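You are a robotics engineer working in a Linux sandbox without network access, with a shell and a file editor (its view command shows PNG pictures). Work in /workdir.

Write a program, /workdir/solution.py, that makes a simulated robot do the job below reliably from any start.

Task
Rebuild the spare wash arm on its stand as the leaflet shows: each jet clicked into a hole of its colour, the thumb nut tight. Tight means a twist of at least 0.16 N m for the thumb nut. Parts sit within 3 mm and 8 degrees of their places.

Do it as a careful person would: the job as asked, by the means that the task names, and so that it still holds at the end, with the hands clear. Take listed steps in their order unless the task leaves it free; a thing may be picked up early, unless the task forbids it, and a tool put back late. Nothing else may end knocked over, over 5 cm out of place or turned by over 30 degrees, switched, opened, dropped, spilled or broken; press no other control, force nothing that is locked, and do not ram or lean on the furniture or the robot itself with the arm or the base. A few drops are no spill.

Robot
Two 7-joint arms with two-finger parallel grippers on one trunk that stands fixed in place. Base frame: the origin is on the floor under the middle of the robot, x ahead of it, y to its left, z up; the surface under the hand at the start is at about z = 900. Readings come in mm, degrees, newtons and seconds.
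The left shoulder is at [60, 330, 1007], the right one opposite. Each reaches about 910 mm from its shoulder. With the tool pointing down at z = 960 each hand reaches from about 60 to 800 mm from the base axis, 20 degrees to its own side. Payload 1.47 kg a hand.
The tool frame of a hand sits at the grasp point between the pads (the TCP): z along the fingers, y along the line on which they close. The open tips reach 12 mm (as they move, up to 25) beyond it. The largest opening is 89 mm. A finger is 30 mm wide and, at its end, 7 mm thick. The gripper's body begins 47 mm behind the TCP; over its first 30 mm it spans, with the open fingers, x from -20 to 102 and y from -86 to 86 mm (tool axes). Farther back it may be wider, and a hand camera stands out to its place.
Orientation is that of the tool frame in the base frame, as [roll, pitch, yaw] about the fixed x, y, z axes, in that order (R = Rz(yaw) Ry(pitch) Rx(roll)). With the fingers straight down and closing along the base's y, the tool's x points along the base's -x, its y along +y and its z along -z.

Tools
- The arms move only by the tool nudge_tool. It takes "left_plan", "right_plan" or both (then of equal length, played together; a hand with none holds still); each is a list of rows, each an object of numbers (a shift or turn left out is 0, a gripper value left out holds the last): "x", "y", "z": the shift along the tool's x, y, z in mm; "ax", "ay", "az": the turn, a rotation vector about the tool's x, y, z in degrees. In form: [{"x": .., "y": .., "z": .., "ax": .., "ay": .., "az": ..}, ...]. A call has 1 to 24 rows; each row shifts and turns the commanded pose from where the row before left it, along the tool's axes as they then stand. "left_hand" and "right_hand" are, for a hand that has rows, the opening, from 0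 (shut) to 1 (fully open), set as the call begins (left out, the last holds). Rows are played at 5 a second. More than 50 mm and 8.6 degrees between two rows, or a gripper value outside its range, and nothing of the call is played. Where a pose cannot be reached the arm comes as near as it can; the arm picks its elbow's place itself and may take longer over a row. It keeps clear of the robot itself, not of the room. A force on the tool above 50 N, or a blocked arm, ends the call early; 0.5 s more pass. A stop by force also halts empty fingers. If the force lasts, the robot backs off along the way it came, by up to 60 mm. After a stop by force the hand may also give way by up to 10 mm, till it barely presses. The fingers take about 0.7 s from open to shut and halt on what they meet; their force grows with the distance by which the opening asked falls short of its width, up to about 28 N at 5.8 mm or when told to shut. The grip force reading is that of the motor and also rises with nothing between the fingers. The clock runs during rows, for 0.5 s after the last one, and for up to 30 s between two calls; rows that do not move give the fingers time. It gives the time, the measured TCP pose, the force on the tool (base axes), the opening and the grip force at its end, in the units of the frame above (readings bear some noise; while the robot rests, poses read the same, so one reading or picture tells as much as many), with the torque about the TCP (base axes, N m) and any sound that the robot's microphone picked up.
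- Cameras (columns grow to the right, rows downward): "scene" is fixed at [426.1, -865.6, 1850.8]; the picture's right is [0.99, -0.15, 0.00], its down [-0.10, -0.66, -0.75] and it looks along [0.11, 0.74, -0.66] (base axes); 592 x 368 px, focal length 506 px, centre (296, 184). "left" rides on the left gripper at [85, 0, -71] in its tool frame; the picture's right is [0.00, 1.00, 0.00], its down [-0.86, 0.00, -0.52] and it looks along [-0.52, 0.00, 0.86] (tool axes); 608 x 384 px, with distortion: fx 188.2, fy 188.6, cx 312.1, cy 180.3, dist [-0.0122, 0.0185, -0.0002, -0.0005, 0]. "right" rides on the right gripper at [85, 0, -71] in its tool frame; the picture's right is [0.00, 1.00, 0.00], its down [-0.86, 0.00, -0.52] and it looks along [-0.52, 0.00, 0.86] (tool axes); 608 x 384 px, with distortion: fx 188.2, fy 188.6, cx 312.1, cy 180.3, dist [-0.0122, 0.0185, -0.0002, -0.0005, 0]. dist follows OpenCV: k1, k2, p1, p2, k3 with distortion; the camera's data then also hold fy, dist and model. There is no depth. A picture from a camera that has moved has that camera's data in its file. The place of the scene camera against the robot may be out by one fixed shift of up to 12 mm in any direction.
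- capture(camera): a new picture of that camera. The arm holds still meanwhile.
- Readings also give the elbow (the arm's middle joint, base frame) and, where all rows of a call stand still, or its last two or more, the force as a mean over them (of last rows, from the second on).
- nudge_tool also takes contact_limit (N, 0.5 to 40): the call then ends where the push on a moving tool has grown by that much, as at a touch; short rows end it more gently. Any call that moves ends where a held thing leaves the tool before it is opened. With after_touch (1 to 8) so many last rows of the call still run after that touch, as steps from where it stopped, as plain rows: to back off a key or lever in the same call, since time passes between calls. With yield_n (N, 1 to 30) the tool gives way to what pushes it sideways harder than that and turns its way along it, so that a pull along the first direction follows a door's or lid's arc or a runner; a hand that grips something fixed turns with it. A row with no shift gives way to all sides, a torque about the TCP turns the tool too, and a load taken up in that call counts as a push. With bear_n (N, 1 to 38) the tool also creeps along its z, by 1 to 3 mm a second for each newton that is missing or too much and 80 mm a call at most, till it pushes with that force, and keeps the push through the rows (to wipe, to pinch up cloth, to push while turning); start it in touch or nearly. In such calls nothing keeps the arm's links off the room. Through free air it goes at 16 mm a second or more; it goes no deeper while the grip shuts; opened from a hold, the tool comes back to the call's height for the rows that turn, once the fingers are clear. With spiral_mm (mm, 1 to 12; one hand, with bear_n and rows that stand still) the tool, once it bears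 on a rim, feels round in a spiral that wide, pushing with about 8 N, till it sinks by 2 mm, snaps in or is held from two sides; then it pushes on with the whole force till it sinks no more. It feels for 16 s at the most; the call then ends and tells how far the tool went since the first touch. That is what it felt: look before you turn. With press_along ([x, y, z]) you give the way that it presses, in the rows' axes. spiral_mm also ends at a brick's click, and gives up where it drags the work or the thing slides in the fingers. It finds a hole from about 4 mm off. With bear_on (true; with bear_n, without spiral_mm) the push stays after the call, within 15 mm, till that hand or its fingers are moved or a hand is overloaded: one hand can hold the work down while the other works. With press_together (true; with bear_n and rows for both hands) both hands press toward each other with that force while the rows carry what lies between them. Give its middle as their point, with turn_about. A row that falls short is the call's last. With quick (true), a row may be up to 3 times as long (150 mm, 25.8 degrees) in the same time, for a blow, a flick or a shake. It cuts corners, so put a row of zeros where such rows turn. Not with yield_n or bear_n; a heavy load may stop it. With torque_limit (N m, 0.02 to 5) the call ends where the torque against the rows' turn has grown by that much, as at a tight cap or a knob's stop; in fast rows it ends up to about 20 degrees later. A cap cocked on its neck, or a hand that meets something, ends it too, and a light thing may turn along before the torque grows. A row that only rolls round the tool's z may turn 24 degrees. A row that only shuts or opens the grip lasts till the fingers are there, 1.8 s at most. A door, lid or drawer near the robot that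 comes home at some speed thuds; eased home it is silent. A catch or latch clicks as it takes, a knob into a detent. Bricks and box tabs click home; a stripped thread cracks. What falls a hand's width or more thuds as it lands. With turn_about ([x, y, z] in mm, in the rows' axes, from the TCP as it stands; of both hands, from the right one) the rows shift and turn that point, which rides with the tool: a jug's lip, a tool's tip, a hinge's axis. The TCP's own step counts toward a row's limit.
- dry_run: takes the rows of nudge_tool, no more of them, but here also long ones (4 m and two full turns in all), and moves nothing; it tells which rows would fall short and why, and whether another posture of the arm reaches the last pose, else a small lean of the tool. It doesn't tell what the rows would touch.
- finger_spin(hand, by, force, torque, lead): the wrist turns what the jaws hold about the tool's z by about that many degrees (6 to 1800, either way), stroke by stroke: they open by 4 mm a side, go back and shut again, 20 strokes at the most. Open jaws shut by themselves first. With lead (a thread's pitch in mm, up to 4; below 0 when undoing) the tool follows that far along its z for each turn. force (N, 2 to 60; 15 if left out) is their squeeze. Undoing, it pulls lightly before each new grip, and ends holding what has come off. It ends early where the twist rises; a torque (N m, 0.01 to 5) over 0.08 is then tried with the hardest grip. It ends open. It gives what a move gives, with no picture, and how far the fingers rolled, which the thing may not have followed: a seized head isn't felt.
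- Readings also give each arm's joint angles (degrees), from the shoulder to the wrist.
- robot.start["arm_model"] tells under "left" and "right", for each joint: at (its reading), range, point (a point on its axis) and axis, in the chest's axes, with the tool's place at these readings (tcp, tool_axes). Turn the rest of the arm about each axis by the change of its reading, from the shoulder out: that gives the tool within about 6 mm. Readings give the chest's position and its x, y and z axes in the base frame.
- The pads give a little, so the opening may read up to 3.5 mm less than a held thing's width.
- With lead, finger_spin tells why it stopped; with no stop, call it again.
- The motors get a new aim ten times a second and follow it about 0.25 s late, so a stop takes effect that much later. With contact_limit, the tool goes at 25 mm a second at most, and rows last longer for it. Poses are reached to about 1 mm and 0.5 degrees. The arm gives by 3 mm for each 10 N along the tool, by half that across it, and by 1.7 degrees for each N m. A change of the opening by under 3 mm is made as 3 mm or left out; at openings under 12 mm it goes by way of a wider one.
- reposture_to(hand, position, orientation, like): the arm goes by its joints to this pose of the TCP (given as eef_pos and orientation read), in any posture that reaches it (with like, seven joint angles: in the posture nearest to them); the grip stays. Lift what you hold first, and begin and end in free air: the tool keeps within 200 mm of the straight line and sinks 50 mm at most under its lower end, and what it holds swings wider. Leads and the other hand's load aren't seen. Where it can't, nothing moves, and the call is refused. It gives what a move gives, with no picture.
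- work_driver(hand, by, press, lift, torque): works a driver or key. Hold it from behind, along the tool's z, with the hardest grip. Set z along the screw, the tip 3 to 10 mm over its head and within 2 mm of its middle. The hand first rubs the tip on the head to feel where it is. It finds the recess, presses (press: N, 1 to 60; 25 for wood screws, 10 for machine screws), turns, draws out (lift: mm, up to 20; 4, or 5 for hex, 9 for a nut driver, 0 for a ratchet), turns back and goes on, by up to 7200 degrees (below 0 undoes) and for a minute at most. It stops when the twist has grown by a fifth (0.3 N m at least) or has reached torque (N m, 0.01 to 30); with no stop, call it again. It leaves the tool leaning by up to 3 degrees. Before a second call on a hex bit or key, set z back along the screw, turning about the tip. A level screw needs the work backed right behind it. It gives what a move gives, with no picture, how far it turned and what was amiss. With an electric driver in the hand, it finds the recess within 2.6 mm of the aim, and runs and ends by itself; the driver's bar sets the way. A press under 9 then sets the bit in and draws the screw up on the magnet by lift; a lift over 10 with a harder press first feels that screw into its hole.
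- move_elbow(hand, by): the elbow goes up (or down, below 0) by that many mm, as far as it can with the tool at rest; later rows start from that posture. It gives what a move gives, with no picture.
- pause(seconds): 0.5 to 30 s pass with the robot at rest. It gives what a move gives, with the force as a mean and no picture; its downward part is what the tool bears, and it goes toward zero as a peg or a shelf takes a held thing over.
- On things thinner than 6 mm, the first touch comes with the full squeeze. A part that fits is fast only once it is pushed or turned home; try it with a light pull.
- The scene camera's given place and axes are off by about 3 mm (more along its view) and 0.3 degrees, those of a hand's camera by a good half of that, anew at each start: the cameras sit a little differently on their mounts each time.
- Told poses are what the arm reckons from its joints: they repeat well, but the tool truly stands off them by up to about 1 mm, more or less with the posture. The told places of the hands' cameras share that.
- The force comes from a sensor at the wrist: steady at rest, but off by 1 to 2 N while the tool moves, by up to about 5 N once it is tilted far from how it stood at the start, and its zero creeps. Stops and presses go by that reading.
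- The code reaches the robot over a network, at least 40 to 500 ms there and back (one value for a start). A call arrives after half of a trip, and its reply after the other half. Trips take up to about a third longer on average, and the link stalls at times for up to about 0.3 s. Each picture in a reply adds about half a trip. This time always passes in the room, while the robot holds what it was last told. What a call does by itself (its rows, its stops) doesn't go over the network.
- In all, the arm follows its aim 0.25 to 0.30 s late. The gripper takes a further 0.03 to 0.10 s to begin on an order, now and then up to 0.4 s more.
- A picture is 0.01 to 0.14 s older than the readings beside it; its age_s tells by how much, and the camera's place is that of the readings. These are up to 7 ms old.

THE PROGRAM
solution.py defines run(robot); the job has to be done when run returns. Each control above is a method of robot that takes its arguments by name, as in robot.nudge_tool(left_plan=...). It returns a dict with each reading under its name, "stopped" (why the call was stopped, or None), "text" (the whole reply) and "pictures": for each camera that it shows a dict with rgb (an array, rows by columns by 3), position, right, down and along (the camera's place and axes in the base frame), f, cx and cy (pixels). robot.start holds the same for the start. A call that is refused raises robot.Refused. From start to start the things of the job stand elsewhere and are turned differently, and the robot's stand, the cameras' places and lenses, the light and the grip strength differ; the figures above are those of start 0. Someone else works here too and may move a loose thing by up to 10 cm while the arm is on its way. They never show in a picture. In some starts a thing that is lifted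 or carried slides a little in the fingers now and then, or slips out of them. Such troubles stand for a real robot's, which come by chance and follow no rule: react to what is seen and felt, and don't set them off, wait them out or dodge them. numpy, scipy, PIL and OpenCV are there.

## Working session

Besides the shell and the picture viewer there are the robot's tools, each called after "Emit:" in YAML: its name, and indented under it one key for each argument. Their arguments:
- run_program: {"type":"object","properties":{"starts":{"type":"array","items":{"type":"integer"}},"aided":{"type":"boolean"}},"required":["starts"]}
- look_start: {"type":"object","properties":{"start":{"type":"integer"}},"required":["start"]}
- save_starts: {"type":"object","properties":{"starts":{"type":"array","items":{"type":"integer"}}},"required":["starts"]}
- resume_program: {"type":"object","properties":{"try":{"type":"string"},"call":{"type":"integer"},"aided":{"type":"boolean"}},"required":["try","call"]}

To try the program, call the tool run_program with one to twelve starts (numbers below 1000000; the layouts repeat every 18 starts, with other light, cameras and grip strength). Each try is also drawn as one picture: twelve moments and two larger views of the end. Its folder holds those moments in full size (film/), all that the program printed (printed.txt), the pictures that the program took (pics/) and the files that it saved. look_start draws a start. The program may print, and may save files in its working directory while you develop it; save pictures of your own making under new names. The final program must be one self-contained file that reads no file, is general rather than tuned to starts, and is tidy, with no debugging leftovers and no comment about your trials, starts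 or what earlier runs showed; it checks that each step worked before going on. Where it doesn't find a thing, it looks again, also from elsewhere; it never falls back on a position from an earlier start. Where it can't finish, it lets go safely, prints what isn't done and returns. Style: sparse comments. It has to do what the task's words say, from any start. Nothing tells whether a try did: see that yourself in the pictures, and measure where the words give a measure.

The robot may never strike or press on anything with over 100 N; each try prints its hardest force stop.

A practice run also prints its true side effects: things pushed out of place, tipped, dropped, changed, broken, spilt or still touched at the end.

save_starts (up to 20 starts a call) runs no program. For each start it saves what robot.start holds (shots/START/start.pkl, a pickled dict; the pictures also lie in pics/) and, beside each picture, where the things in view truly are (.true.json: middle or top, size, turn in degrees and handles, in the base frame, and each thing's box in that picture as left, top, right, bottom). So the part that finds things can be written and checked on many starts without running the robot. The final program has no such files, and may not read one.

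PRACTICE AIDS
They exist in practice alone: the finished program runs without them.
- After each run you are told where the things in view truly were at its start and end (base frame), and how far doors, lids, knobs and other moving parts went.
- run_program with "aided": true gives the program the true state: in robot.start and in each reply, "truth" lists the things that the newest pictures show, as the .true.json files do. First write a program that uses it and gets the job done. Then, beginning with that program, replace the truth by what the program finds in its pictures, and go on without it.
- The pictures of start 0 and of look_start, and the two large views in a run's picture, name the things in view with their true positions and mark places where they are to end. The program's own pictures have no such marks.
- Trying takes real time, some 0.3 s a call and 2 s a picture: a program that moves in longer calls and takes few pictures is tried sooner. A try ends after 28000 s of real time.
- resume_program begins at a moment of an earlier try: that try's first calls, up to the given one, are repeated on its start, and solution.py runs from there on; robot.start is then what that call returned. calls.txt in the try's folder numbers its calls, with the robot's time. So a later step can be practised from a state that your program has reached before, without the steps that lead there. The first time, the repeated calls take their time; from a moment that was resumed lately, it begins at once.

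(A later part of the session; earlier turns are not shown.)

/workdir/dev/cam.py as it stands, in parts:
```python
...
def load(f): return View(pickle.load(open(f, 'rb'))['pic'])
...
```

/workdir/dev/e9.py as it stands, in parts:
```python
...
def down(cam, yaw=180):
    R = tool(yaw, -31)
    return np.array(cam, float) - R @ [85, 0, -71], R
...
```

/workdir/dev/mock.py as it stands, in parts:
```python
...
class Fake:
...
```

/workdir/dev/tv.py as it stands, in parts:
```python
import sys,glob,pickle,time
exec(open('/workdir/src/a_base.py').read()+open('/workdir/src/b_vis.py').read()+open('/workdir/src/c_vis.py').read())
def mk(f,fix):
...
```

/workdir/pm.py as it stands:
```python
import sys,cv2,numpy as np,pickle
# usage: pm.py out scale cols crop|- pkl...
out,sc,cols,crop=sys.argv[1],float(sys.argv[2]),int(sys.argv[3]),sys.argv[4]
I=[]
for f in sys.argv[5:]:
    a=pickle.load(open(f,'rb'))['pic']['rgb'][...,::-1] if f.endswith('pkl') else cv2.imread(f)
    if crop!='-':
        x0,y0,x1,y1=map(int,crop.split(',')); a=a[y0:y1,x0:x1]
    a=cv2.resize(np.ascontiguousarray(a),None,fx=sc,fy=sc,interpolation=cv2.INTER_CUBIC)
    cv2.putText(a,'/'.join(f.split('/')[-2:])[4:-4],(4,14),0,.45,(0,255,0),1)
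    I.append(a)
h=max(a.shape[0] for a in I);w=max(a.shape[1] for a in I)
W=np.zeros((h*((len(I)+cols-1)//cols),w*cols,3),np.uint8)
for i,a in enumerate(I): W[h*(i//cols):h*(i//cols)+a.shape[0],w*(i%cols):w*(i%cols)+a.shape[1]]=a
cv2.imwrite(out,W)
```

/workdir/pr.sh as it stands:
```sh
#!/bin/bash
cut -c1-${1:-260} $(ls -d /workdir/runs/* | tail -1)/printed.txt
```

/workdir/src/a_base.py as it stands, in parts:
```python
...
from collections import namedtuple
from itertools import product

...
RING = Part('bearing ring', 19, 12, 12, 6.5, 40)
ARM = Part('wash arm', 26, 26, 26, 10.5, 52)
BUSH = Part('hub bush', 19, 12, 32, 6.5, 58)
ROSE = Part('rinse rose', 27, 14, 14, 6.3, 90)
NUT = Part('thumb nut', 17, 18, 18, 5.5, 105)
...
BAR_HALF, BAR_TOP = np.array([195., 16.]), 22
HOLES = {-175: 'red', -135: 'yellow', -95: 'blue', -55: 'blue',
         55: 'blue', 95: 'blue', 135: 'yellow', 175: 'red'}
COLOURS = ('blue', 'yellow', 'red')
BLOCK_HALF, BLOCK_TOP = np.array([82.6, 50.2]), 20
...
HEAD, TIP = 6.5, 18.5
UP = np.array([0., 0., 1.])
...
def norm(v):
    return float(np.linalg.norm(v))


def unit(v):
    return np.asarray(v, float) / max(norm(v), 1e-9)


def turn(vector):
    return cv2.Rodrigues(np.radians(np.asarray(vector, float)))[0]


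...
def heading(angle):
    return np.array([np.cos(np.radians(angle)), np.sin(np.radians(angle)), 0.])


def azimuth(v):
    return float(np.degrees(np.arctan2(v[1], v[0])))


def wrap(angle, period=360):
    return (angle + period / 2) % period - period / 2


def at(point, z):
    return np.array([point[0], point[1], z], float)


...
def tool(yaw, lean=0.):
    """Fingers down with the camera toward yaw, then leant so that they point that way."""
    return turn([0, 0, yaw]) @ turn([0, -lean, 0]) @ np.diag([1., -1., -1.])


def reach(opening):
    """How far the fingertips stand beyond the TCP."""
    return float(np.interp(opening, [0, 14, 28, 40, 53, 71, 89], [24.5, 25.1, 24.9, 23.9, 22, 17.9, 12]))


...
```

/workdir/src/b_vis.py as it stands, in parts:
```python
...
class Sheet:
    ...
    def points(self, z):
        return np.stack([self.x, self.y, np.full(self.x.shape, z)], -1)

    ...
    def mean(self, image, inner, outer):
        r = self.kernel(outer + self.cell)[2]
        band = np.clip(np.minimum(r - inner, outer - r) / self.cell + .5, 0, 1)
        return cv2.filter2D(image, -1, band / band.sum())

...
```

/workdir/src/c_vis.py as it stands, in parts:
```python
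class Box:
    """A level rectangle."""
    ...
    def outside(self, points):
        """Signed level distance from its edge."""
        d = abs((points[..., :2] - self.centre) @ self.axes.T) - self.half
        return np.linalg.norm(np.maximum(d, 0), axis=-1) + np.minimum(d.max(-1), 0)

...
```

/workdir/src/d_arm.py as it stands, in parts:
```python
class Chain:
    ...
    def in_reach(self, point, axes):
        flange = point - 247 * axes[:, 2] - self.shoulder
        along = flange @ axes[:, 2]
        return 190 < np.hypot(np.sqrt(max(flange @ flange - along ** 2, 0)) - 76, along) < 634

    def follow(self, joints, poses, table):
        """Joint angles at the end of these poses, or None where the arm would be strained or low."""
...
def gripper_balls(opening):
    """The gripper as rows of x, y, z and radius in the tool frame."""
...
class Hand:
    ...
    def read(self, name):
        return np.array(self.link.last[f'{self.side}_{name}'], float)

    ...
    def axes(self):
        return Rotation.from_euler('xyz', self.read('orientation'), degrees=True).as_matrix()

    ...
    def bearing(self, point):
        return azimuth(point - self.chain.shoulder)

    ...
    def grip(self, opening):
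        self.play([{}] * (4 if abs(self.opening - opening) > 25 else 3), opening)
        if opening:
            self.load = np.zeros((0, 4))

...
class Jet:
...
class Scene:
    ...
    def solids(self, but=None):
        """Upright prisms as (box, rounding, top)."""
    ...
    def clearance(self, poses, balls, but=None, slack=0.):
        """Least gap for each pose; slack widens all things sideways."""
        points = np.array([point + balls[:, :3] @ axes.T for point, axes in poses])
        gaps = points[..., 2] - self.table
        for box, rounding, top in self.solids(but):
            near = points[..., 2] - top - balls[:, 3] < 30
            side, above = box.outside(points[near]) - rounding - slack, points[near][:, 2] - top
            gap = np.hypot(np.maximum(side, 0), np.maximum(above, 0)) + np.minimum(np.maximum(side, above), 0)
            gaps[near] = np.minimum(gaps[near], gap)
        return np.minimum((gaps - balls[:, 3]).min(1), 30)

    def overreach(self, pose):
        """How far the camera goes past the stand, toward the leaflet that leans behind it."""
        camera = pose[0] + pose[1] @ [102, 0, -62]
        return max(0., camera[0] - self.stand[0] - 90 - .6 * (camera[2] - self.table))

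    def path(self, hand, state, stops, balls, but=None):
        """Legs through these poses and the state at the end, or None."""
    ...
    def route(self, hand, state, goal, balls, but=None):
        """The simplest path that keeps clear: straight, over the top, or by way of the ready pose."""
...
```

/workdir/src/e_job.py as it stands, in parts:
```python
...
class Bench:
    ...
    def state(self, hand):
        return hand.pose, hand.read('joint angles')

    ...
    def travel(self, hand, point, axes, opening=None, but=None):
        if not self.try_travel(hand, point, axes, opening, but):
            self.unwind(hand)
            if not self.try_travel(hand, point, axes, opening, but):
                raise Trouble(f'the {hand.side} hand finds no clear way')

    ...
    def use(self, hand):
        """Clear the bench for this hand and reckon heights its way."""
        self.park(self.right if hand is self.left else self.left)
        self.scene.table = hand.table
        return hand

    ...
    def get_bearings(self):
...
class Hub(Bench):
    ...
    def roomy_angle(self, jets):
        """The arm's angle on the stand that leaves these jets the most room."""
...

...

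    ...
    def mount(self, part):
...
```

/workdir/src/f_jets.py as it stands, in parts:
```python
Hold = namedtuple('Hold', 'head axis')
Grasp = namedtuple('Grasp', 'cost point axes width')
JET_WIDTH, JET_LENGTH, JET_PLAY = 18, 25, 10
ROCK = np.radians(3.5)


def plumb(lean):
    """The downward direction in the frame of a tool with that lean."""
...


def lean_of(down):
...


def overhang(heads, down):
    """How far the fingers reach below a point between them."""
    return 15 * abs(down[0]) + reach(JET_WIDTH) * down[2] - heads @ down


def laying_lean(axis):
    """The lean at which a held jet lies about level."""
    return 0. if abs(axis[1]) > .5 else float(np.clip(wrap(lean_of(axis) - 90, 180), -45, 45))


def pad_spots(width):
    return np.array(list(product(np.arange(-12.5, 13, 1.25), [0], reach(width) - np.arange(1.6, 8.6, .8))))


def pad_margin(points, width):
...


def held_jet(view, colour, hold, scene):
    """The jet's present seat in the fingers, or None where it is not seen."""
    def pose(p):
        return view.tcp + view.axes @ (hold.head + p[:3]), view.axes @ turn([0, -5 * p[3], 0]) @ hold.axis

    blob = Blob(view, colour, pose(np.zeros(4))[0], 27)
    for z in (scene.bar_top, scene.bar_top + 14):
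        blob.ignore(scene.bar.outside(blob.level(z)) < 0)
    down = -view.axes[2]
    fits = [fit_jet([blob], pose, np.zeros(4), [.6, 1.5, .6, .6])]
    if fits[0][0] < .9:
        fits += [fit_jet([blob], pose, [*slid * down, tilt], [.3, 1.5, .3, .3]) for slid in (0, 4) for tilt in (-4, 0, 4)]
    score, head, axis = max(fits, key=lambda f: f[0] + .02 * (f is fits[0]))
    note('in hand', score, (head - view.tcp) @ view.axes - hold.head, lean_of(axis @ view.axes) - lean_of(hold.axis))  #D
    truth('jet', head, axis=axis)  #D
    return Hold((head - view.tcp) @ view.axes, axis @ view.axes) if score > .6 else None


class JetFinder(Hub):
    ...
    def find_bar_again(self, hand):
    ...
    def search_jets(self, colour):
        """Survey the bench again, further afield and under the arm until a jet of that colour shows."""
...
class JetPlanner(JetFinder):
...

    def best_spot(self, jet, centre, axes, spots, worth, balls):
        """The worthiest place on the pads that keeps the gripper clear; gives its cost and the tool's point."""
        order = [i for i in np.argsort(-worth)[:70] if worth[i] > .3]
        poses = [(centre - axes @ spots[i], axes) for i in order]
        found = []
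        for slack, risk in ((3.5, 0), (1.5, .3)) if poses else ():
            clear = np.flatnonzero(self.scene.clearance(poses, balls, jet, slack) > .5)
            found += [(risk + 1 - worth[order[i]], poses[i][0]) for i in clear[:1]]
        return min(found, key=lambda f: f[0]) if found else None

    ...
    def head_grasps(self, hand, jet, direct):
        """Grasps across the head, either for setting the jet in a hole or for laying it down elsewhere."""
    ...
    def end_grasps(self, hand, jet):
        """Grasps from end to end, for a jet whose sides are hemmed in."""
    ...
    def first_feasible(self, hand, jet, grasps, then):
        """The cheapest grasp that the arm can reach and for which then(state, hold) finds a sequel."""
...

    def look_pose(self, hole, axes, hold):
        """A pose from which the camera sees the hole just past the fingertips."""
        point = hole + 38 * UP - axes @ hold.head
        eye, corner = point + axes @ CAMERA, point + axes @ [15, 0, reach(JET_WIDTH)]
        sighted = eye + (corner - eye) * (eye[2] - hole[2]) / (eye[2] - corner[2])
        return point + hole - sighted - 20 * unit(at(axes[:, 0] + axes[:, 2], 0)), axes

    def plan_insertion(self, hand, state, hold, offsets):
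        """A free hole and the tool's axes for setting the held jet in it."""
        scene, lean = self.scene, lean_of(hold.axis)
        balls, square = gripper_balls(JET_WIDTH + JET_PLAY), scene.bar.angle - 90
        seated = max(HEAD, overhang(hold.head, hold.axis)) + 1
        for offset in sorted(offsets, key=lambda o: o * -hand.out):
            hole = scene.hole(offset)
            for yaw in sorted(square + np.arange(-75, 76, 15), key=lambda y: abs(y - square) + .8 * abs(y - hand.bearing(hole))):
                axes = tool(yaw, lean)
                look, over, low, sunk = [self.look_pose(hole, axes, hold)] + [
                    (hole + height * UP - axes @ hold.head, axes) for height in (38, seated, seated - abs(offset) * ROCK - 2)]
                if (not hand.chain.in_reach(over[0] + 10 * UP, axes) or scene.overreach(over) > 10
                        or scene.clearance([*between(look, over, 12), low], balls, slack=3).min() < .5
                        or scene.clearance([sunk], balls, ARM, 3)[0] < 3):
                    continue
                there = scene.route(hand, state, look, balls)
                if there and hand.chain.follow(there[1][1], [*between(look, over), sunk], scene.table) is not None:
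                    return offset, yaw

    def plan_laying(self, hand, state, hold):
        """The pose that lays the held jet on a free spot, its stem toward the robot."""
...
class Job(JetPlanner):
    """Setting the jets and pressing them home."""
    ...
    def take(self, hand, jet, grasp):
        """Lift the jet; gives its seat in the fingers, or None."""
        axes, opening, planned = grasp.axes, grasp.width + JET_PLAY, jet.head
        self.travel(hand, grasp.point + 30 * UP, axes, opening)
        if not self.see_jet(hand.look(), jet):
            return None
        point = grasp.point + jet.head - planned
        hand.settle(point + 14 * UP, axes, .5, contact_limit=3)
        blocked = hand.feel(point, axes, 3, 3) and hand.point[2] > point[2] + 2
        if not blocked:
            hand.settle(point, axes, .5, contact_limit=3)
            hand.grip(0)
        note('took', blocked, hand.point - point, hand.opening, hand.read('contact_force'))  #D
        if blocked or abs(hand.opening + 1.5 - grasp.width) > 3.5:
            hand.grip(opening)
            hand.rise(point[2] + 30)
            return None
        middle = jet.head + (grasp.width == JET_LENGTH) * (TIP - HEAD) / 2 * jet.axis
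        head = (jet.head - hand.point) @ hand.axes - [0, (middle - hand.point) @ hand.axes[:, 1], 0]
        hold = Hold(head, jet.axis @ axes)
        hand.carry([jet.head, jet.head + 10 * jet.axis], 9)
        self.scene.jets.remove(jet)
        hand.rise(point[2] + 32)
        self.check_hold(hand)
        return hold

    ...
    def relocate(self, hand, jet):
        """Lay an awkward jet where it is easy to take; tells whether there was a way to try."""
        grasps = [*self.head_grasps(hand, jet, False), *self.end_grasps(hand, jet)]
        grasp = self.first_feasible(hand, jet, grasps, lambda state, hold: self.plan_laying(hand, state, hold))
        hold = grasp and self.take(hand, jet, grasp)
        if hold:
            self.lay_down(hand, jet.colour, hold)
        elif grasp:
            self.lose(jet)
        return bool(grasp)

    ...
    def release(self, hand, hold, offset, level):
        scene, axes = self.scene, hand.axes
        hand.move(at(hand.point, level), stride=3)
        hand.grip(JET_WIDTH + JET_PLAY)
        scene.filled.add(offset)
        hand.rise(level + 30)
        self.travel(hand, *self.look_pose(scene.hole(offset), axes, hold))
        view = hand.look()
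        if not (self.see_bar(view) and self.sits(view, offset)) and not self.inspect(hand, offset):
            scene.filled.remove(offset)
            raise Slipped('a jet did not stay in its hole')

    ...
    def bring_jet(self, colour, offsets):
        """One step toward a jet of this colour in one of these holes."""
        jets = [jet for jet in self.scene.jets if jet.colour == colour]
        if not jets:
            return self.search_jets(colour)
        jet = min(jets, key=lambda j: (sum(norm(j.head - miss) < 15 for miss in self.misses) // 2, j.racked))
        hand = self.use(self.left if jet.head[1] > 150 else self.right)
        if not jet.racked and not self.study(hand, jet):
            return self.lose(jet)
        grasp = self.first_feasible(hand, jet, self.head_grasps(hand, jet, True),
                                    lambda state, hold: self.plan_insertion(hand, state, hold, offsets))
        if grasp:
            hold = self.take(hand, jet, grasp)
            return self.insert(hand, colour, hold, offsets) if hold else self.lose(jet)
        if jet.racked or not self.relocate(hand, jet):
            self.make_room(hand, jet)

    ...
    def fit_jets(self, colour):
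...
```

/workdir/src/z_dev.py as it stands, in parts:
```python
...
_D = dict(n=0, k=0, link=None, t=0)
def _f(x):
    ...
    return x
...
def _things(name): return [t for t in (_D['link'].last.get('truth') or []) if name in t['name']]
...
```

```bash
cd /workdir; cat > dev/m_jet.py <<'E'
exec(open('/workdir/dev/mock.py').read())
import json
def layout(s):
    T={}
    for f in glob.glob(f'/workdir/shots/{s}/**/*.true.json',recursive=True):
        d=json.load(open(f)); d=d['things'] if isinstance(d,dict) and 'things' in d else d
        for t in d: T[t['name'] if t['name']!='spray jet' else tuple(t['centre'])]=t
    return T
def mk(s,rng):
    T=layout(s); job=Job(Fake()); sc=job.scene
    sc.stand=at(T['spindle stand']['centre'],900); sc.mounted=[RING,ARM,BUSH,ROSE,NUT]
    R=[t for k,t in T.items() if isinstance(k,tuple) and t['tilt']<5]
    if 'jet tray' in T: sc.block=Box(T['jet tray']['centre'],T['jet tray']['yaw']+90,BLOCK_HALF)
    else:
        P=np.array([t['centre'] for t in R]); c=(P.max(0)+P.min(0))/2; sc.block=Box(c,R[0]['yaw']+90,BLOCK_HALF)
    for k,t in T.items():
        if isinstance(k,tuple):
            az=rng.uniform(0,360)
            if t['centre'][2]>914.5 and 80<t['tilt']<100: az=rng.choice([0,180])+sc.block.angle+(90 if abs((np.array(k[:2])-sc.block.centre)@sc.block.axes[0])>80 or s==7 else 0)
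            if t['tilt']==51: az=sc.block.angle+rng.choice([0,180])
            a=heading(az)*np.sin(np.radians(t['tilt']))-UP*np.cos(np.radians(t['tilt']))
            h=np.array(k)-6*a
            if t['tilt']<5: h[2]=926.5
            if t['tilt']==180: h[2]=906.5
            sc.jets.append(Jet('blue',h,a,t['tilt']<5))
    sc.bar=Box(sc.stand,job.roomy_angle([j for j in sc.jets if not j.racked]),BAR_HALF)
    for h in (job.right,job.left): job.travel(h,*h.rest)
    job.travel(job.right,*job.right.ready)
    return job
if __name__=='__main__':
  rng=np.random.default_rng(int(sys.argv[1])); NOTE=[]
  note=lambda *a: NOTE.append(' '.join(str(_f(x)) for x in a[3:]))
  for s in map(int,sys.argv[2:]):
    job=mk(s,rng); sc=job.scene; h=job.right; print('layout',s,'bar',sc.bar.angle)
    for jet,holes in [(j,[-135,135]) for j in sc.jets if not j.racked]+[([j for j in sc.jets if j.racked][0],[175]),([j for j in sc.jets if j.racked][-1],[55])]:
        t=time.time(); NOTE.clear(); res=[]
        def then(st,hold):
            res.append(job.plan_insertion(h,st,hold,holes)); return res[-1]
        g=job.first_feasible(h,jet,job.head_grasps(h,jet,True),then); how='direct'
        if not g:
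            how='RELOC'; res.append(None)
            g=job.first_feasible(h,jet,[*job.head_grasps(h,jet,False),*job.end_grasps(h,jet)],lambda st,hold: job.plan_laying(h,st,hold))
        print('  ',_f(jet.head),round(azimuth(jet.axis)),round(np.degrees(np.arccos(-jet.axis[2]))),how if g else 'NONE!!',NOTE[-1] if NOTE else '',res[-1],len(res),round(time.time()-t,1))
E
python3 dev/m_jet.py 0 0 1 2 3 4 5 7 11 16 2>&1 | cut -c1-200
```

```text
layout 0 bar 114
   [585.7 -95. 909. ] 97 90 direct 0.83 18 yaw -82.88 lean -10.0 80.0 [-5. -0. 20.2] (-135, np.int64(39)) 1 1.9
   [ 587.2 -125.5 909. ] 15 90 RELOC 0.37 25 yaw 104.75 lean 0.0 56.1 [-5. -6. 18.5] None 1 6.6
   [ 642.8 -130.  909. ] -97 90 RELOC 0.1 18 yaw 82.62 lean 0.0 90.0 [-5.  0. 20.2] None 1 5.9
   [ 607. -246.  926.5] -180 0 direct 0.41 18 yaw 15.0 lean 30.0 30.0 [-10. -0. 21.] (175, np.int64(39)) 1 4.9
   [ 697. -248.  926.5] -180 0 NONE!!  None 41 10.1
layout 1 bar 120
   [560.6 -29.5 909. ] -66 90 direct 0.41 18 yaw 113.71 lean -10.0 80.0 [-5. -0. 20.2] (-135, np.int64(15)) 1 1.6
   [486. -91. 906.5] 63 180 NONE!!  None 1 10.3
   [ 562. -199.  926.5] -180 0 direct 0.41 18 yaw 15.0 lean 30.0 30.0 [-10. -0. 21.] (175, np.int64(30)) 1 5.0
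   [ 652. -194.  926.5] -180 0 direct 0.48 18 yaw -0.0 lean 60.0 60.0 [-10.  -0.  21.8] (55, np.int64(-30)) 20 4.7
layout 2 bar 70
   [ 515.8 -324.5 909. ] -165 90 RELOC 0.01 18 yaw 14.93 lean -15.0 75.0 [ 6.3 0. 18.6] None 1 8.5
   [ 568.8 -258.7 909. ] 108 90 direct 0.4 18 yaw -72.1 lean -10.0 80.0 [-5.  0. 20.2] (-135, np.int64(-20)) 1 1.9
   [ 658.6 -222.2 909. ] -127 90 direct 0.29 18 yaw 52.99 lean -10.0 80.0 [-5.  0. 20.2] (-135, np.int64(-20)) 1 0.9
   [ 608. -398.  926.5] 0 0 direct 0.41 18 yaw -0.0 lean 30.0 30.0 [-10. -0. 21.] (175, np.int64(10)) 1 4.9
   [ 698. -398.  926.5] -180 0 NONE!!  None 40 10.4
layout 3 bar 118
   [ 654. -261.  915.7] 0 93 NONE!!  None 1 6.0
   [ 624. -203.3 909. ] -7 90 direct 0.89 18 yaw 173.1 lean -10.0 80.0 [-5. -0. 20.2] (-135, np.int64(28)) 1 1.9
   [ 505. -332.5 909. ] 49 90 direct 0.67 18 yaw -131.37 lean -10.0 80.0 [-5.  0. 20.2] (-135, np.int64(28)) 1 1.9
   [ 608. -348.  926.5] -180 0 direct 0.41 18 yaw -0.0 lean 30.0 30.0 [-10. -0. 21.] (175, np.int64(28)) 1 4.9
   [ 698. -348.  926.5] 180 0 direct 0.48 18 yaw -15.0 lean 60.0 60.0 [-10.  0.  21.8] (55, np.int64(-32)) 20 4.2
layout 4 bar 120
   [ 647.9 -172.  909. ] -171 90 NONE!!  None 1 5.3
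   [ 486. -229.  906.5] 112 180 NONE!!  None 1 11.0
   [ 536.4 -158.4 909. ] -154 90 RELOC 0.0 18 yaw 25.75 lean 0.0 90.0 [-5. -0. 20.2] None 1 6.8
   [ 581. -296.  926.5] -180 0 direct 0.41 18 yaw -0.0 lean 30.0 30.0 [-10. -0. 21.] (175, np.int64(30)) 1 5.0
   [ 671. -293.  926.5] 180 0 direct 0.47 18 yaw 15.0 lean 60.0 60.0 [-10.  -0.  21.8] (55, np.int64(-30)) 20 4.7
layout 5 bar 120
   [ 500. -211.9 915.5] -179 85 NONE!!  None 1 8.2
   [ 591.7 -209.9 918.8] -179 51 NONE!!  None 1 8.3
   [ 600. -155.8 909. ] -60 90 direct 0.5 18 yaw 119.75 lean -10.0 80.0 [-5.  0. 20.2] (-135, np.int64(45)) 1 1.9
   [ 543. -298.  926.5] 180 0 direct 0.41 18 yaw -0.0 lean 30.0 30.0 [-10. -0. 21.] (175, np.int64(30)) 1 5.4
   [ 633. -296.  926.5] 0 0 direct 0.47 18 yaw 15.0 lean 60.0 60.0 [-10.  -0.  21.8] (55, np.int64(-30)) 20 5.2
layout 7 bar 120
   [ 578.4 -211.  916.7] 84 93 RELOC 0.21 18 yaw 84.0 lean 18.0 -75.0 [-7.5 -0. 21. ] None 1 8.3
   [ 591.7 -176.8 909. ] -44 90 RELOC 0.22 25 yaw 45.53 lean 0.0 -45.51 [-10.  -6.  18.5] None 1 7.9
   [ 471. -242.  906.5] -73 180 NONE!!  None 1 10.4
   [ 557. -296.  926.5] 0 0 direct 0.41 18 yaw -0.0 lean 30.0 30.0 [-10. -0. 21.] (175, np.int64(30)) 1 5.4
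   [ 646. -305.  926.5] 180 0 direct 0.47 18 yaw -0.0 lean 60.0 60.0 [-10.  -0.  21.8] (55, np.int64(-30)) 19 5.0
layout 11 bar 102
   [ 470.6 -249.4 909.8] 146 134 NONE!!  None 1 6.3
   [ 494.8 -121.7 909. ] -118 90 RELOC 0.03 18 yaw 61.92 lean 0.0 90.0 [-5.  0. 20.2] None 1 8.3
   [ 555. -298.  926.5] 0 0 direct 0.41 18 yaw -0.0 lean 30.0 30.0 [-10. -0. 21.] (175, np.int64(12)) 1 5.4
   [ 645. -301.  926.5] 180 0 direct 0.47 18 yaw 15.0 lean 60.0 60.0 [-10.  -0.  21.8] (55, np.int64(-48)) 20 5.0
layout 16 bar 120
   [ 515.4 -132.9 909. ] -21 90 direct 0.7 18 yaw 159.16 lean -10.0 80.0 [-5.  0. 20.2] (-135, np.int64(15)) 1 2.0
   [644. -84.5 909. ] 131 90 NONE!!  None 1 5.6
   [ 592.2 -121.3 909. ] -16 90 direct 0.75 18 yaw 163.65 lean -10.0 80.0 [-5. -0. 20.2] (-135, np.int64(15)) 1 1.9
   [ 608. -248.  926.5] 0 0 direct 0.41 18 yaw 15.0 lean 30.0 30.0 [-10. -0. 21.] (175, np.int64(30)) 1 4.7
   [ 698. -248.  926.5] 180 0 direct 0.47 18 yaw -0.0 lean 60.0 60.0 [-10.  -0.  21.8] (55, np.int64(-30)) 14 3.9
```

```bash
cd /workdir; python3 - <<'E'
p='src/f_jets.py'; s=open(p).read()
def rep(a,b,n=1):
    global s
    assert s.count(a)>=1,a
    s=s.replace(a,b)
def between_(a,b): return s[s.index(a):s.index(b)]
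rep("""Grasp = namedtuple('Grasp', 'cost point axes width')
JET_WIDTH, JET_LENGTH, JET_PLAY = 18, 25, 10
ROCK = np.radians(3.5)
""","""Grasp = namedtuple('Grasp', 'point axes centre width')
JET_WIDTH, JET_LENGTH, JET_PLAY, JET_RELEASE = 18, 25, 10, 25
FINGERTIP = reach(JET_WIDTH)
PAD_SPOTS = np.array(list(product(np.arange(-12.5, 13, 1.25), [0], FINGERTIP - np.arange(1.6, 8.6, .8))))
ROCK = np.radians(3.5)
""")
rep("reach(JET_WIDTH) * down[2]","FINGERTIP * down[2]")
rep("[15, 0, reach(JET_WIDTH)]","[15, 0, FINGERTIP]")
rep("180), -45, 45))","180), -30, 55))")
rep(between_("def pad_spots(","def held_jet("),'''def pad_margin(points):
    return np.minimum(15 - abs(points[..., 0]), FINGERTIP - points[..., 2])


def head_grasps(jet, direct):
    """Ways across the head, to set the jet in a hole or else to lay it down, with a worth for each pad spot."""
    side = unit(np.cross(jet.axis, UP + [1e-3, 0, 0]))
    frame = np.array([np.cross(jet.axis, side), side, -jet.axis]).T
    for lean in (15, 30, 45, 60, 70, 75, 80, 85) if direct else (*range(-135, -29, 15), *range(45, 151, 15)):
        line = PAD_SPOTS[:, None] + np.linspace(-3.8, HEAD, 8)[:, None] * plumb(lean)
        worth = np.clip(pad_margin(line) / 3.5, 0, 1).mean(1)
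        if direct:
            below = overhang(PAD_SPOTS, plumb(lean))
            worth = np.where(below > 11, 0, worth - .02 * np.maximum(below - 7.5, 0) - abs(lean - 35) / 250)
        else:
            worth -= .015 * np.maximum(overhang(PAD_SPOTS, plumb(laying_lean(plumb(lean)))) - 9, 0)
        for roll in range(0, 360, 15):
            yield Grasp(None, frame @ tool(roll, lean), jet.head, JET_WIDTH), worth


def lengthwise_grasps(jet):
    """Ways from end to end, or across a slanting head's edges, for a jet whose sides are hemmed in."""
    level, slope = unit(at(jet.axis, 0)), abs(jet.axis[2])
    for flip, lean in product((-90, 90), (0, -15, 15, -30, 30)):
        axes = tool(azimuth(level) + flip, lean)
        if slope < .4:
            axes = turn(np.degrees(np.cross(level, jet.axis))) @ axes
            yield (Grasp(None, axes, jet.head + (TIP - HEAD) / 2 * jet.axis, JET_LENGTH),
                   .8 * np.clip((pad_margin(PAD_SPOTS) + 1) / 6, 0, 1))
        elif slope < .95:
            yield Grasp(None, axes, jet.head, JET_WIDTH + 4), .6 * np.clip(pad_margin(PAD_SPOTS) / 6, 0, 1)


''')
rep(between_("    def best_spot(","    def look_pose("),'''    def ranked(self, hand, jet, options):
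        """The grasps that keep the gripper clear of everything, best first."""
        scene, queue = self.scene, []
        for index, (grasp, worth) in enumerate(options):
            axes = grasp.axes
            if axes[2, 2] < -.45 and abs(axes[2, 1]) < .55 and hand.chain.in_reach(jet.head, axes):
                wring = wrap(azimuth(np.cross(UP, axes[:, 1])) - hand.bearing(jet.head))
                cost = (wring / 200) ** 2 + abs(axes[2, 1]) + scene.overreach((jet.head, axes)) / 100
                heappush(queue, (cost - worth.max(), index, grasp, worth))
        while queue:
            cost, index, grasp, worth = heappop(queue)
            if grasp.point is not None:
                yield grasp
                continue
            good = np.flatnonzero(worth > .3)
            poses = [(grasp.centre - grasp.axes @ spot, grasp.axes) for spot in PAD_SPOTS[good]]
            balls = np.r_[gripper_balls(grasp.width + JET_PLAY), gripper_balls(grasp.width)[:40]]
            if poses and (clear := scene.clearance(poses, balls, jet, 1.5) > .5).any():
                left = np.where(clear, worth[good] - .3 * (scene.clearance(poses, balls, jet, 3.5) < .5), -9)
                grasp = grasp._replace(point=poses[left.argmax()][0])
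                heappush(queue, (cost + worth.max() - left.max(), index, grasp, worth))

    def first_feasible(self, hand, jet, options, then):
        """The best grasp that the arm can reach and for which then(state, hold) finds a sequel."""
        scene = self.scene
        for grasp in islice(self.ranked(hand, jet, options), 40):
            above = grasp.point + 30 * UP, grasp.axes
            there = scene.route(hand, self.state(hand), above, gripper_balls(grasp.width + JET_PLAY))
            if there and hand.chain.follow(there[1][1], [(grasp.point, grasp.axes)], scene.table) is not None:
                if then(there[1], Hold((jet.head - grasp.point) @ grasp.axes, jet.axis @ grasp.axes)):
                    note('grasp', jet.colour, jet.head, grasp.width, 'yaw', azimuth(np.cross(UP, grasp.axes[:, 1])), 'lean', lean_of(-grasp.axes[2]), lean_of(jet.axis @ grasp.axes), (jet.head - grasp.point) @ grasp.axes)  #D
                    return grasp

''')
rep("balls, square = gripper_balls(JET_WIDTH + JET_PLAY), scene.bar.angle - 90","balls, square = gripper_balls(JET_RELEASE), scene.bar.angle - 90")
rep("scene.clearance([sunk], balls, ARM, 3)[0] < 3","scene.clearance([sunk], gripper_balls(JET_WIDTH), ARM)[0] < 4")
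rep("""        if blocked or abs(hand.opening + 1.5 - grasp.width) > 3.5:""","""        if blocked or abs(hand.opening + 1.5 - grasp.width) > (3.5 if grasp.width == JET_WIDTH else 12):""")
rep("""        middle = jet.head + (grasp.width == JET_LENGTH) * (TIP - HEAD) / 2 * jet.axis
        head = (jet.head - hand.point) @ hand.axes - [0, (middle - hand.point) @ hand.axes[:, 1], 0]
        hold = Hold(head, jet.axis @ axes)
""","""        head = (jet.head - hand.point) @ hand.axes
        head[1] = (planned - grasp.centre) @ axes[:, 1]
        hold = Hold(head, jet.axis @ axes)
""")
rep("grasps = [*self.head_grasps(hand, jet, False), *self.end_grasps(hand, jet)]","grasps = [*head_grasps(jet, False), *lengthwise_grasps(jet)]")
rep("self.head_grasps(hand, jet, True)","head_grasps(jet, True)")
rep("""        hand.grip(JET_WIDTH + JET_PLAY)
        scene.filled.add""","""        hand.grip(JET_RELEASE)
        scene.filled.add""")
open(p,'w').write(s)
p='src/a_base.py'; s=open(p).read()
rep("from itertools import product","from heapq import heappop, heappush\nfrom itertools import islice, product")
open(p,'w').write(s)
p='src/d_arm.py'; s=open(p).read()
rep(between_("        points = np.array([point + balls","    def overreach"),'''        points = np.array([point + balls[:, :3] @ axes.T for point, axes in poses])
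        gaps, radii = points[..., 2] - self.table, balls[:, 3]
        middles, bottoms = points.mean(0), points[..., 2].min(0) - radii
        spreads = np.linalg.norm(points - middles, axis=2).max(0) + radii
        for box, rounding, top in self.solids(but):
            near = (bottoms < top + 15) & (box.outside(middles) - spreads < rounding + slack + 15)
            if near.any():
                side, above = box.outside(points[:, near]) - rounding - slack, points[:, near, 2] - top
                gap = np.hypot(np.maximum(side, 0), np.maximum(above, 0)) + np.minimum(np.maximum(side, above), 0)
                gaps[:, near] = np.minimum(gaps[:, near], gap)
        return np.minimum((gaps - radii).min(1), 15)

''')
open(p,'w').write(s)
p='dev/m_jet.py'; s=open(p).read()
rep("job.head_grasps(h,jet,True)","head_grasps(jet,True)")
rep("[*job.head_grasps(h,jet,False),*job.end_grasps(h,jet)]","[*head_grasps(jet,False),*lengthwise_grasps(jet)]")
open(p,'w').write(s)
E
python3 --version; python3 dev/m_jet.py 0 0 1 3 4 5 7 11 16 2>&1 | cut -c1-200
```

```text
Python 3.13.15
layout 0 bar 114
   [585.7 -95. 909. ] 97 90 direct 18 yaw -82.88 lean -10.0 80.0 [-5. -0. 20.2] (-135, np.int64(39)) 1 0.2
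   [ 587.2 -125.5 909. ] 15 90 RELOC 25 yaw 104.75 lean 0.0 56.1 [-8.7 -6. 19.4] None 1 0.3
   [ 642.8 -130.  909. ] -97 90 RELOC 18 yaw 82.62 lean 0.0 90.0 [-5. -0. 21.] None 1 0.1
   [ 607. -246.  926.5] -180 0 direct 18 yaw 15.0 lean 30.0 30.0 [-10. -0. 21.] (175, np.int64(39)) 1 0.4
   [ 697. -248.  926.5] -180 0 direct 18 yaw -0.0 lean 30.0 30.0 [-10. -0. 21.] (55, np.int64(24)) 1 0.4
layout 1 bar 120
   [560.6 -29.5 909. ] -66 90 direct 18 yaw 113.71 lean -10.0 80.0 [-5. -0. 20.2] (-135, np.int64(15)) 1 0.1
   [486. -91. 906.5] 63 180 RELOC 18 yaw -45.0 lean 60.0 -120.0 [-10.  -0.  21.8] None 1 0.8
   [ 562. -199.  926.5] -180 0 direct 18 yaw 15.0 lean 30.0 30.0 [-10. -0. 21.] (175, np.int64(30)) 1 0.5
   [ 652. -194.  926.5] -180 0 direct 18 yaw 15.0 lean 30.0 30.0 [-10. -0. 21.] (55, np.int64(30)) 1 0.4
layout 3 bar 120
   [ 654. -261.  915.7] 0 93 RELOC 25 yaw 90.0 lean 15.0 -165.0 [-10.  -6.  20.2] None 1 0.5
   [ 635.3 -206.8 909. ] 152 90 direct 18 yaw -27.83 lean -10.0 80.0 [-5.  0. 20.2] (-135, np.int64(30)) 1 0.0
   [ 513.5 -324.  909. ] -138 90 RELOC 18 yaw 41.54 lean 60.0 150.0 [-8.8 -0. 21. ] None 1 0.2
   [ 608. -348.  926.5] 0 0 direct 18 yaw -0.0 lean 30.0 30.0 [-10. -0. 21.] (175, np.int64(30)) 1 0.4
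   [ 698. -348.  926.5] -180 0 direct 18 yaw -0.0 lean 30.0 30.0 [-10. -0. 21.] (55, np.int64(30)) 1 0.4
layout 4 bar 120
   [ 636. -172.9 909. ] -1 90 NONE!!  None 1 0.5
   [ 486. -229.  906.5] -7 180 RELOC 18 yaw 15.0 lean 45.0 -135.0 [-11.2  0.  21. ] None 1 0.7
   [ 527. -165.5 909. ] 49 90 direct 18 yaw -131.37 lean -10.0 80.0 [-5. -0. 20.2] (-135, np.int64(30)) 1 0.1
   [ 581. -296.  926.5] 180 0 direct 18 yaw -0.0 lean 30.0 30.0 [-10. -0. 21.] (175, np.int64(30)) 1 0.5
   [ 671. -293.  926.5] 180 0 direct 18 yaw -0.0 lean 30.0 30.0 [-10. -0. 21.] (55, np.int64(30)) 1 0.4
layout 5 bar 120
   [ 488. -212.1 915.5] 1 85 RELOC 25 yaw 91.0 lean 15.0 15.0 [-11.2 -6.  21.8] None 1 0.7
   [ 582.3 -210.1 918.8] 1 51 RELOC 22 yaw 91.0 lean 15.0 15.0 [-10.  0.  20.2] None 1 0.6
   [ 605.6 -166.4 909. ] 116 90 direct 18 yaw -64.13 lean -10.0 80.0 [-5. -0. 20.2] (-135, np.int64(30)) 1 0.1
   [ 543. -298.  926.5] -180 0 direct 18 yaw -0.0 lean 30.0 30.0 [-10. -0. 21.] (175, np.int64(30)) 1 0.5
   [ 633. -296.  926.5] -180 0 direct 18 yaw -0.0 lean 30.0 30.0 [-10. -0. 21.] (55, np.int64(30)) 1 0.5
layout 7 bar 120
   [ 578.4 -211.  916.7] 84 93 RELOC 18 yaw 84.0 lean 18.0 -75.0 [-6.3 -0. 21.8] None 1 0.4
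   [ 600.7 -184.8 909. ] 141 90 RELOC 25 yaw 50.98 lean 0.0 -67.04 [-10.  6.  19.4] None 1 0.2
   [ 471. -242.  906.5] -60 180 RELOC 18 yaw 0.0 lean 45.0 -135.0 [-11.2 -0.  21. ] None 1 0.6
   [ 557. -296.  926.5] -180 0 direct 18 yaw -0.0 lean 30.0 30.0 [-10. -0. 21.] (175, np.int64(30)) 1 0.5
   [ 646. -305.  926.5] 0 0 direct 18 yaw -0.0 lean 30.0 30.0 [-10. -0. 21.] (55, np.int64(30)) 1 0.5
layout 11 bar 98
   [ 463.9 -244.  909.8] -44 134 RELOC 18 yaw -44.5 lean 44.0 -90.0 [-7.5 -0. 21.8] None 1 0.1
   [ 490.3 -121.3 909. ] -73 90 direct 18 yaw 106.68 lean -10.0 80.0 [-5.  0. 20.2] (-135, np.int64(8)) 1 0.0
   [ 555. -298.  926.5] 0 0 direct 18 yaw -0.0 lean 30.0 30.0 [-10. -0. 21.] (175, np.int64(8)) 1 0.5
   [ 645. -301.  926.5] 180 0 direct 18 yaw -0.0 lean 30.0 30.0 [-10. -0. 21.] (55, np.int64(8)) 1 0.4
layout 16 bar 120
   [ 515.3 -136.9 909. ] 19 90 RELOC 18 yaw 18.73 lean -15.0 -105.0 [ 6.3 0. 19.4] None 1 0.3
   [645. -83.4 909. ] 146 90 NONE!!  None 1 0.4
   [ 600.8 -117.7 909. ] -118 90 RELOC 18 yaw 61.92 lean 0.0 90.0 [-5. 0. 21.] None 1 0.1
   [ 608. -248.  926.5] 0 0 direct 18 yaw 15.0 lean 30.0 30.0 [-10. -0. 21.] (175, np.int64(30)) 1 0.4
   [ 698. -248.  926.5] 180 0 direct 18 yaw -0.0 lean 30.0 30.0 [-10. -0. 21.] (55, np.int64(30)) 1 0.4
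```

```bash
cd /workdir; cat >> src/z_dev.py <<'E'
def dump(job):
    s = job.scene
    _pk.dump(dict(hands={h.side: (h.fix, h.table) for h in (job.left, job.right)}, stand=s.stand, filled=s.filled, mounted=[p.name for p in s.mounted],
                  boxes={k: b and (b.centre, b.angle, b.half) for k, b in dict(bar=s.bar, block=s.block, parts_tray=s.parts_tray).items()},
                  jets=[(j.colour, j.head, j.axis, j.racked) for j in s.jets], parts={p.name: v for p, v in s.parts.items()}, clicked=job.clicked,
                  start={k: job.link.robot.start[k] for k in ('arm_model', 'chest axes', 'chest position')}), open('state%d.pk' % _D['n'], 'wb'))
def restore(robot, path):
    d = _pk.load(open(path, 'rb')); robot.start.update(d['start']); job = Job(robot); s = job.scene
    P = {p.name: p for p in (RING, ARM, BUSH, ROSE, NUT)}
    for h in (job.left, job.right): h.fix[:], h.table = d['hands'][h.side]
    s.stand, s.filled, s.mounted, job.clicked = d['stand'], d['filled'], [P[n] for n in d['mounted']], d['clicked']
    for k, b in d['boxes'].items(): setattr(s, k, b and Box(*b))
    s.jets = [Jet(*j) for j in d['jets']]; s.parts = {P[n]: v for n, v in d['parts'].items()}
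    _D['n'] = int(path.split('state')[-1][:-3])
    return job
E
python3 - <<'E'
import pickle,numpy as np
for run,n,lf,stand,ang,tb,tray in (('013_start0',197,140,(639.3,107.3),112,(899.3,900.1),((630,390),0)),):
    L=pickle.load(open(f'/workdir/runs/{run}/p{lf}.pkl','rb')); R=pickle.load(open(f'/workdir/runs/{run}/p{n}.pkl','rb')); S=pickle.load(open('/workdir/shots/0/start.pkl','rb'))
    pickle.dump(dict(hands=dict(left=(L['fix'],tb[0]),right=(R['fix'],tb[1])),stand=np.array([*stand,tb[0]]),filled=set(),mounted=['bearing ring','wash arm','hub bush','rinse rose','thumb nut'],
      boxes=dict(bar=(stand,ang,(195,16)),block=None,parts_tray=(*tray,(95,85))),jets=[],parts={},clicked=set(),start={k:S[k] for k in ('arm_model','chest axes','chest position')}),open(f'/workdir/runs/{run}/state{n}.pk','wb'))
E
cat > src/x_test.py <<'E'


def run(robot):
    job = restore(robot, RESUME) if RESUME else Job(robot)
    try:
        if not RESUME:
            job.get_bearings()
        for part in (RING, ARM, BUSH, ROSE, NUT):
            if part not in job.scene.mounted:
                dump(job)
                job.mount(part)
        note('HUB DONE')
        for colour in COLOURS:
            dump(job)
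            if not any(HOLES[o] == colour for o in job.clicked):
                if not job.scene.filled:
                    job.search_jets(colour)
                job.fit_jets(colour)
        job.find_bar_again(job.use(job.right))
        note('done', [(t['name'][:9], t['foot_top_z'][0], t['tilt']) for t in _things('') if t['foot_top_z'][0] > 925])
    except Trouble as e:
        note('TROUBLE', e)
E
cat > build.sh <<'E'
#!/bin/bash
# usage: build.sh [state file to resume from]
cd /workdir/src; (cat a_base.py b_vis.py c_vis.py d_arm.py e_job.py f_jets.py x_test.py z_dev.py; echo "RESUME = '${1:+/workdir/runs/$1}'") > ../solution.py; python3 -m py_compile ../solution.py && wc -l ../solution.py; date
E
./build.sh 013_start0/state197.pk; python3 -m pyflakes solution.py 2>&1 | head
```

```text
1978 ../solution.py
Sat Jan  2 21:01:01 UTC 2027
python3.13: No module named pyflakes
```

Emit:
resume_program:
  try: "013_start0"
  call: 197
  aided: true

```text
start 0: the program ran to its end; ended at 540 s after 136 calls; force stops 0; side effects: wa jet1 is still touched; picture: runs/014_start0/film.png
truly, at the start (base frame, mm): spindle stand middle [640.0, 106.0, 959.0], turned -87.0 degrees; bearing ring middle [589.0, 250.0, 906.0], turned 27.0 degrees; spare wash arm middle [495.0, 82.0, 913.0], turned -87.0 degrees; hub bush middle [675.0, 350.0, 920.0], turned -90.0 degrees; rinse rose middle [675.0, 428.0, 911.0], turned -90.0 degrees; thumb nut middle [585.0, 430.0, 913.0], turned -90.0 degrees; spray jet middle [607.0, -246.0, 920.0], turned -91.0 degrees; spray jet middle [585.0, -89.0, 909.0], turned -143.0 degrees; spray jet middle [593.0, -124.0, 909.0], turned 97.0 degrees; spray jet middle [652.0, -247.0, 920.0], turned -91.0 degrees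; spray jet middle [699.0, -192.0, 920.0], turned -91.0 degrees; spray jet middle [562.0, -245.0, 920.0], turned -91.0 degrees; spray jet middle [697.0, -248.0, 920.0], turned -91.0 degrees; spray jet middle [642.0, -136.0, 909.0], turned -28.0 degrees; jet tray middle [631.0, -218.0, 910.0], turned -91.0 degrees
truly, at the end (base frame, mm): spindle stand middle [640.0, 106.0, 959.0], turned -87.0 degrees; bearing ring middle [640.0, 107.0, 946.0], turned 16.0 degrees; spare wash arm middle [640.0, 107.0, 965.0], turned 110.0 degrees; hub bush middle [641.0, 107.0, 974.0], turned -115.0 degrees; rinse rose middle [640.0, 107.0, 997.0], turned -152.0 degrees; thumb nut middle [640.0, 107.0, 1014.0], turned 80.0 degrees; spray jet middle [607.0, -246.0, 920.0], turned -91.0 degrees; spray jet middle [424.0, -222.0, 1095.0], turned 107.0 degrees; spray jet middle [593.0, -124.0, 909.0], turned 97.0 degrees; spray jet middle [652.0, -247.0, 920.0], turned -91.0 degrees; spray jet middle [699.0, -192.0, 920.0], turned -91.0 degrees; spray jet middle [562.0, -245.0, 920.0], turned -91.0 degrees; spray jet middle [697.0, -248.0, 920.0], turned -91.0 degrees; spray jet middle [642.0, -136.0, 909.0], turned -28.0 degrees; jet tray middle [631.0, -218.0, 910.0], turned -91.0 degrees; hub parts tray middle [630.0, 390.0, 911.0], turned -90.0 degrees
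t427 in hand 0.82 [-1.3 0.5 0.6] -0.18
#254 t427    err jet [ 5.4 2.1 -5.5] tilt 0 32
#254 t427 bar 5.93 [ 0.2 -0.5 0. ] 110.62 -0.12
#254 t427 hole -95 [673.8 17.8 974.3] [ 0.1 -0.1 0. ]
#262 t438 insert -95 yaw 21.34 seated 7.5 15.02 [-0.3 -0.5 9.2] [-0.3 -1.4 2.4]
#263 t440 insert -95 yaw 21.34 seated 7.5 14.72 [-0. -0.2 8.9] [-0.3 -1.  3.4]
#266 t442 in hand 0.81 [-0.7 -0.5 0.9] -0.01
#266 t442    err jet [ 5.7 1.8 -5.9] tilt 0 32
#266 t442 bar 5.96 [-0.1 0.3 0. ] 110.62 -0.12
#266 t442 hole -95 [673.7 18.1 974.3] [0.2 0.1 0. ]
#269 t449 insert -95 yaw 20.62 seated 7.5 14.23 [0.2 0. 8.4] [-0.5 -0.8 1.8]
#270 t451 insert -95 yaw 20.62 seated 7.5 13.73 [ 0.4 -0.3 7.9] [-0.3 -0.9 2.4]
#279 t465    err jet [0.1 0.2 0.1] tilt 90 90
#279 t465 grasp blue [410.5 -86.2 909.1] 18 yaw 25.52 lean -10.0 80.0 [-5.  0. 20.2]
#281 t467 over jet 0.86 [1.2 0.4 0. ]
#281 t467    err jet [1.2 0.6 0.1] tilt 90 90
#290 t476 took False [ 0.3 -0.1 0.5] 18.0 [-0.9 -0.8 0. ]
#293 t481 in hand 0.79 [-0.5 -0.  2.7] -25.01
#293 t481    err jet [4.6 1.7 0.8] tilt 25 1
#293 t481 bar 4.97 [0.1 0.5 0. ] 111.06 0.0
#293 t481 hole -95 [674.5 18.8 974.1] [ 0.1 -0.1 0. ]
#296 t489 insert -95 yaw 20.62 seated 8.42 19.77 [-0.  0.2 14. ] [-0.5 -1.1 2.7]
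#297 t491 insert -95 yaw 20.62 seated 8.42 19.37 [ 0.4 0.3 13.6] [-0.6 -1.  3.2]
#300 t493 in hand 0.8 [-1.5 0.3 0.7] -7.0
#300 t493    err jet [ 5.6 2.8 -2.9] tilt 7 25
#300 t493 bar 5.27 [-0.6 -0.2 0. ] 110.7 -0.16
#300 t493 hole -95 [673.3 18.4 974.4] [0. 0. 0.]
#308 t504 insert -95 yaw 21.06 seated 7.5 16.67 [ 0. -0.5 10.9] [-0.3 -1.4 2.4]
#309 t505 insert -95 yaw 21.06 seated 7.5 16.27 [ 0.1 -0.3 10.5] [-0.3 -1.4 3.5]
#312 t507 in hand 0.8 [-0.9 -0.1 0.3] 0.97
#312 t507    err jet [ 4.8 2.3 -5.3] tilt 1 32
#312 t507 bar 5.85 [0.4 0.2 0. ] 110.42 -0.12
#312 t507 hole -95 [673.2 18.4 974.3] [ 0. -0. 0.]
#320 t518 insert -95 yaw 20.7 seated 7.5 16.26 [ 0.5 0. 10.5] [-0.3 -1.1 2.4]
#321 t520 insert -95 yaw 20.7 seated 7.5 15.56 [ 0.2 -0.1 9.8] [-0.7 -0.8 3. ]
#324 t522 in hand 0.79 [-0.2 0.4 1.2] -0.24
#324 t522    err jet [ 5.2 1.6 -5.1] tilt 1 31
#324 t522 bar 5.91 [ 0.7 -1.  0. ] 110.12 0.0
#324 t522 hole -95 [673.4 17.2 974.1] [ 0.1 -0.1 0. ]
#327 t529 insert -95 yaw 20.42 seated 7.5 15.45 [-0. -0.2 9.6] [-0.4 -1.2 2.2]
#328 t530 insert -95 yaw 20.42 seated 7.5 14.85 [-0. -0.3 9. ] [-0.8 -1.3 3. ]
#329 t532 unwind right [ 661.  11.6 1034.3] [-112.2 -60.7  89.5  69.9 -95.4 -56.2 150. ]
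#332 t540 TROUBLE there is no room to lay a jet down
```

```bash
cd /workdir; ./pr.sh 180 | head -40; ls runs/014_start0 | tr '\n' ' '; python3 pm.py v/a.png 2 3 210,90,410,330 runs/014_start0/p2{54,66,81,93}.pkl runs/014_start0/p300.pkl runs/014_start0/p312.pkl
```

```text
#197 t0 HUB DONE
#199 t353 bar 6.74 [ 1. -0.8 0. ] 111.4 -0.08
#203 t358 jets [bR bR bL bR yL yR rR rL]
#207 t364    err jet [-0.3 0.3 0.1] tilt 90 90
#207 t364 grasp blue [589.5 -85. 909.1] 18 yaw 37.43 lean -0.0 90.0 [-5. -0. 21.]
#209 t367 over jet 0.94 [0.2 2. 0. ]
#209 t367    err jet [-0.1 2.3 0.1] tilt 90 90
#217 t375 took False [-0.1 0.1 0.4] 18.0 [-0.2 -0.9 0.5]
#226 t386    err jet [1. 0.3 0.1] tilt 90 90
#226 t386 grasp blue [416.1 -86.7 909.1] 18 yaw 30.13 lean -10.0 80.0 [-5.  0. 20.2]
#228 t389 over jet 0.88 [-0.1 0.1 0. ]
#228 t389    err jet [0.9 0.4 0.1] tilt 90 90
#231 t393 took False [0.3 0.3 0.2] 18.0 [-0.6 -0.7 0.2]
#234 t398 in hand 0.82 [-0.1 -0.2 2.3] -30.22
#234 t398    err jet [5.3 1.8 1.4] tilt 30 0
#234 t398 bar 4.93 [-1.9 -0.3 0. ] 110.9 -0.68
#234 t398 hole -95 [672.3 17.5 975.2] [-0.2 -0.2 0. ]
#239 t409 insert -95 yaw 21.4 seated 8.74 18.09 [ 0.  0.1 12.3] [-0.2 -0.6 1.6]
#240 t410 insert -95 yaw 21.4 seated 8.74 17.29 [ 0.1 -0.3 11.5] [-0.2 -1.2 2.8]
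#243 t414 in hand 0.82 [-0.6 0.2 1.9] -1.75
#243 t414    err jet [ 5.1 2.4 -3.6] tilt 2 30
#243 t414 bar 5.52 [1.7 1. 0. ] 111.34 0.0
#243 t414 hole -95 [674.7 18.7 974.1] [0.1 0.1 0. ]
#250 t423 insert -95 yaw 20.9 seated 7.5 16.94 [ 0.3 -0.6 11.1] [-0.3 -1.3 2.4]
#251 t425 insert -95 yaw 20.9 seated 7.5 16.54 [ 0.4 -0.4 10.7] [-0.4 -1.1 3.1]
#254 t427 in hand 0.82 [-1.3 0.5 0.6] -0.18
#254 t427    err jet [ 5.4 2.1 -5.5] tilt 0 32
#254 t427 bar 5.93 [ 0.2 -0.5 0. ] 110.62 -0.12
#254 t427 hole -95 [673.8 17.8 974.3] [ 0.1 -0.1 0. ]
#262 t438 insert -95 yaw 21.34 seated 7.5 15.02 [-0.3 -0.5 9.2] [-0.3 -1.4 2.4]
#263 t440 insert -95 yaw 21.34 seated 7.5 14.72 [-0. -0.2 8.9] [-0.3 -1.  3.4]
#266 t442 in hand 0.81 [-0.7 -0.5 0.9] -0.01
#266 t442    err jet [ 5.7 1.8 -5.9] tilt 0 32
#266 t442 bar 5.96 [-0.1 0.3 0. ] 110.62 -0.12
#266 t442 hole -95 [673.7 18.1 974.3] [0.2 0.1 0. ]
#269 t449 insert -95 yaw 20.62 seated 7.5 14.23 [0.2 0. 8.4] [-0.5 -0.8 1.8]
#270 t451 insert -95 yaw 20.62 seated 7.5 13.73 [ 0.4 -0.3 7.9] [-0.3 -0.9 2.4]
#279 t465    err jet [0.1 0.2 0.1] tilt 90 90
#279 t465 grasp blue [410.5 -86.2 909.1] 18 yaw 25.52 lean -10.0 80.0 [-5.  0. 20.2]
#281 t467 over jet 0.86 [1.2 0.4 0. ]
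calls.txt film film.png p199.pkl p201.pkl p203.pkl p205.pkl p207.pkl p209.pkl p224.pkl p226.pkl p228.pkl p234.pkl p243.pkl p254.pkl p266.pkl p277.pkl p279.pkl p281.pkl p293.pkl p300.pkl p312.pkl p324.pkl pics printed.txt solution.py state197.pk 
```

```bash
cd /workdir; python3 pm.py v/a.png 2 3 210,90,410,330 runs/014_start0/p2{09,28,34,54,81,93}.pkl
```

```text
(no output)
```

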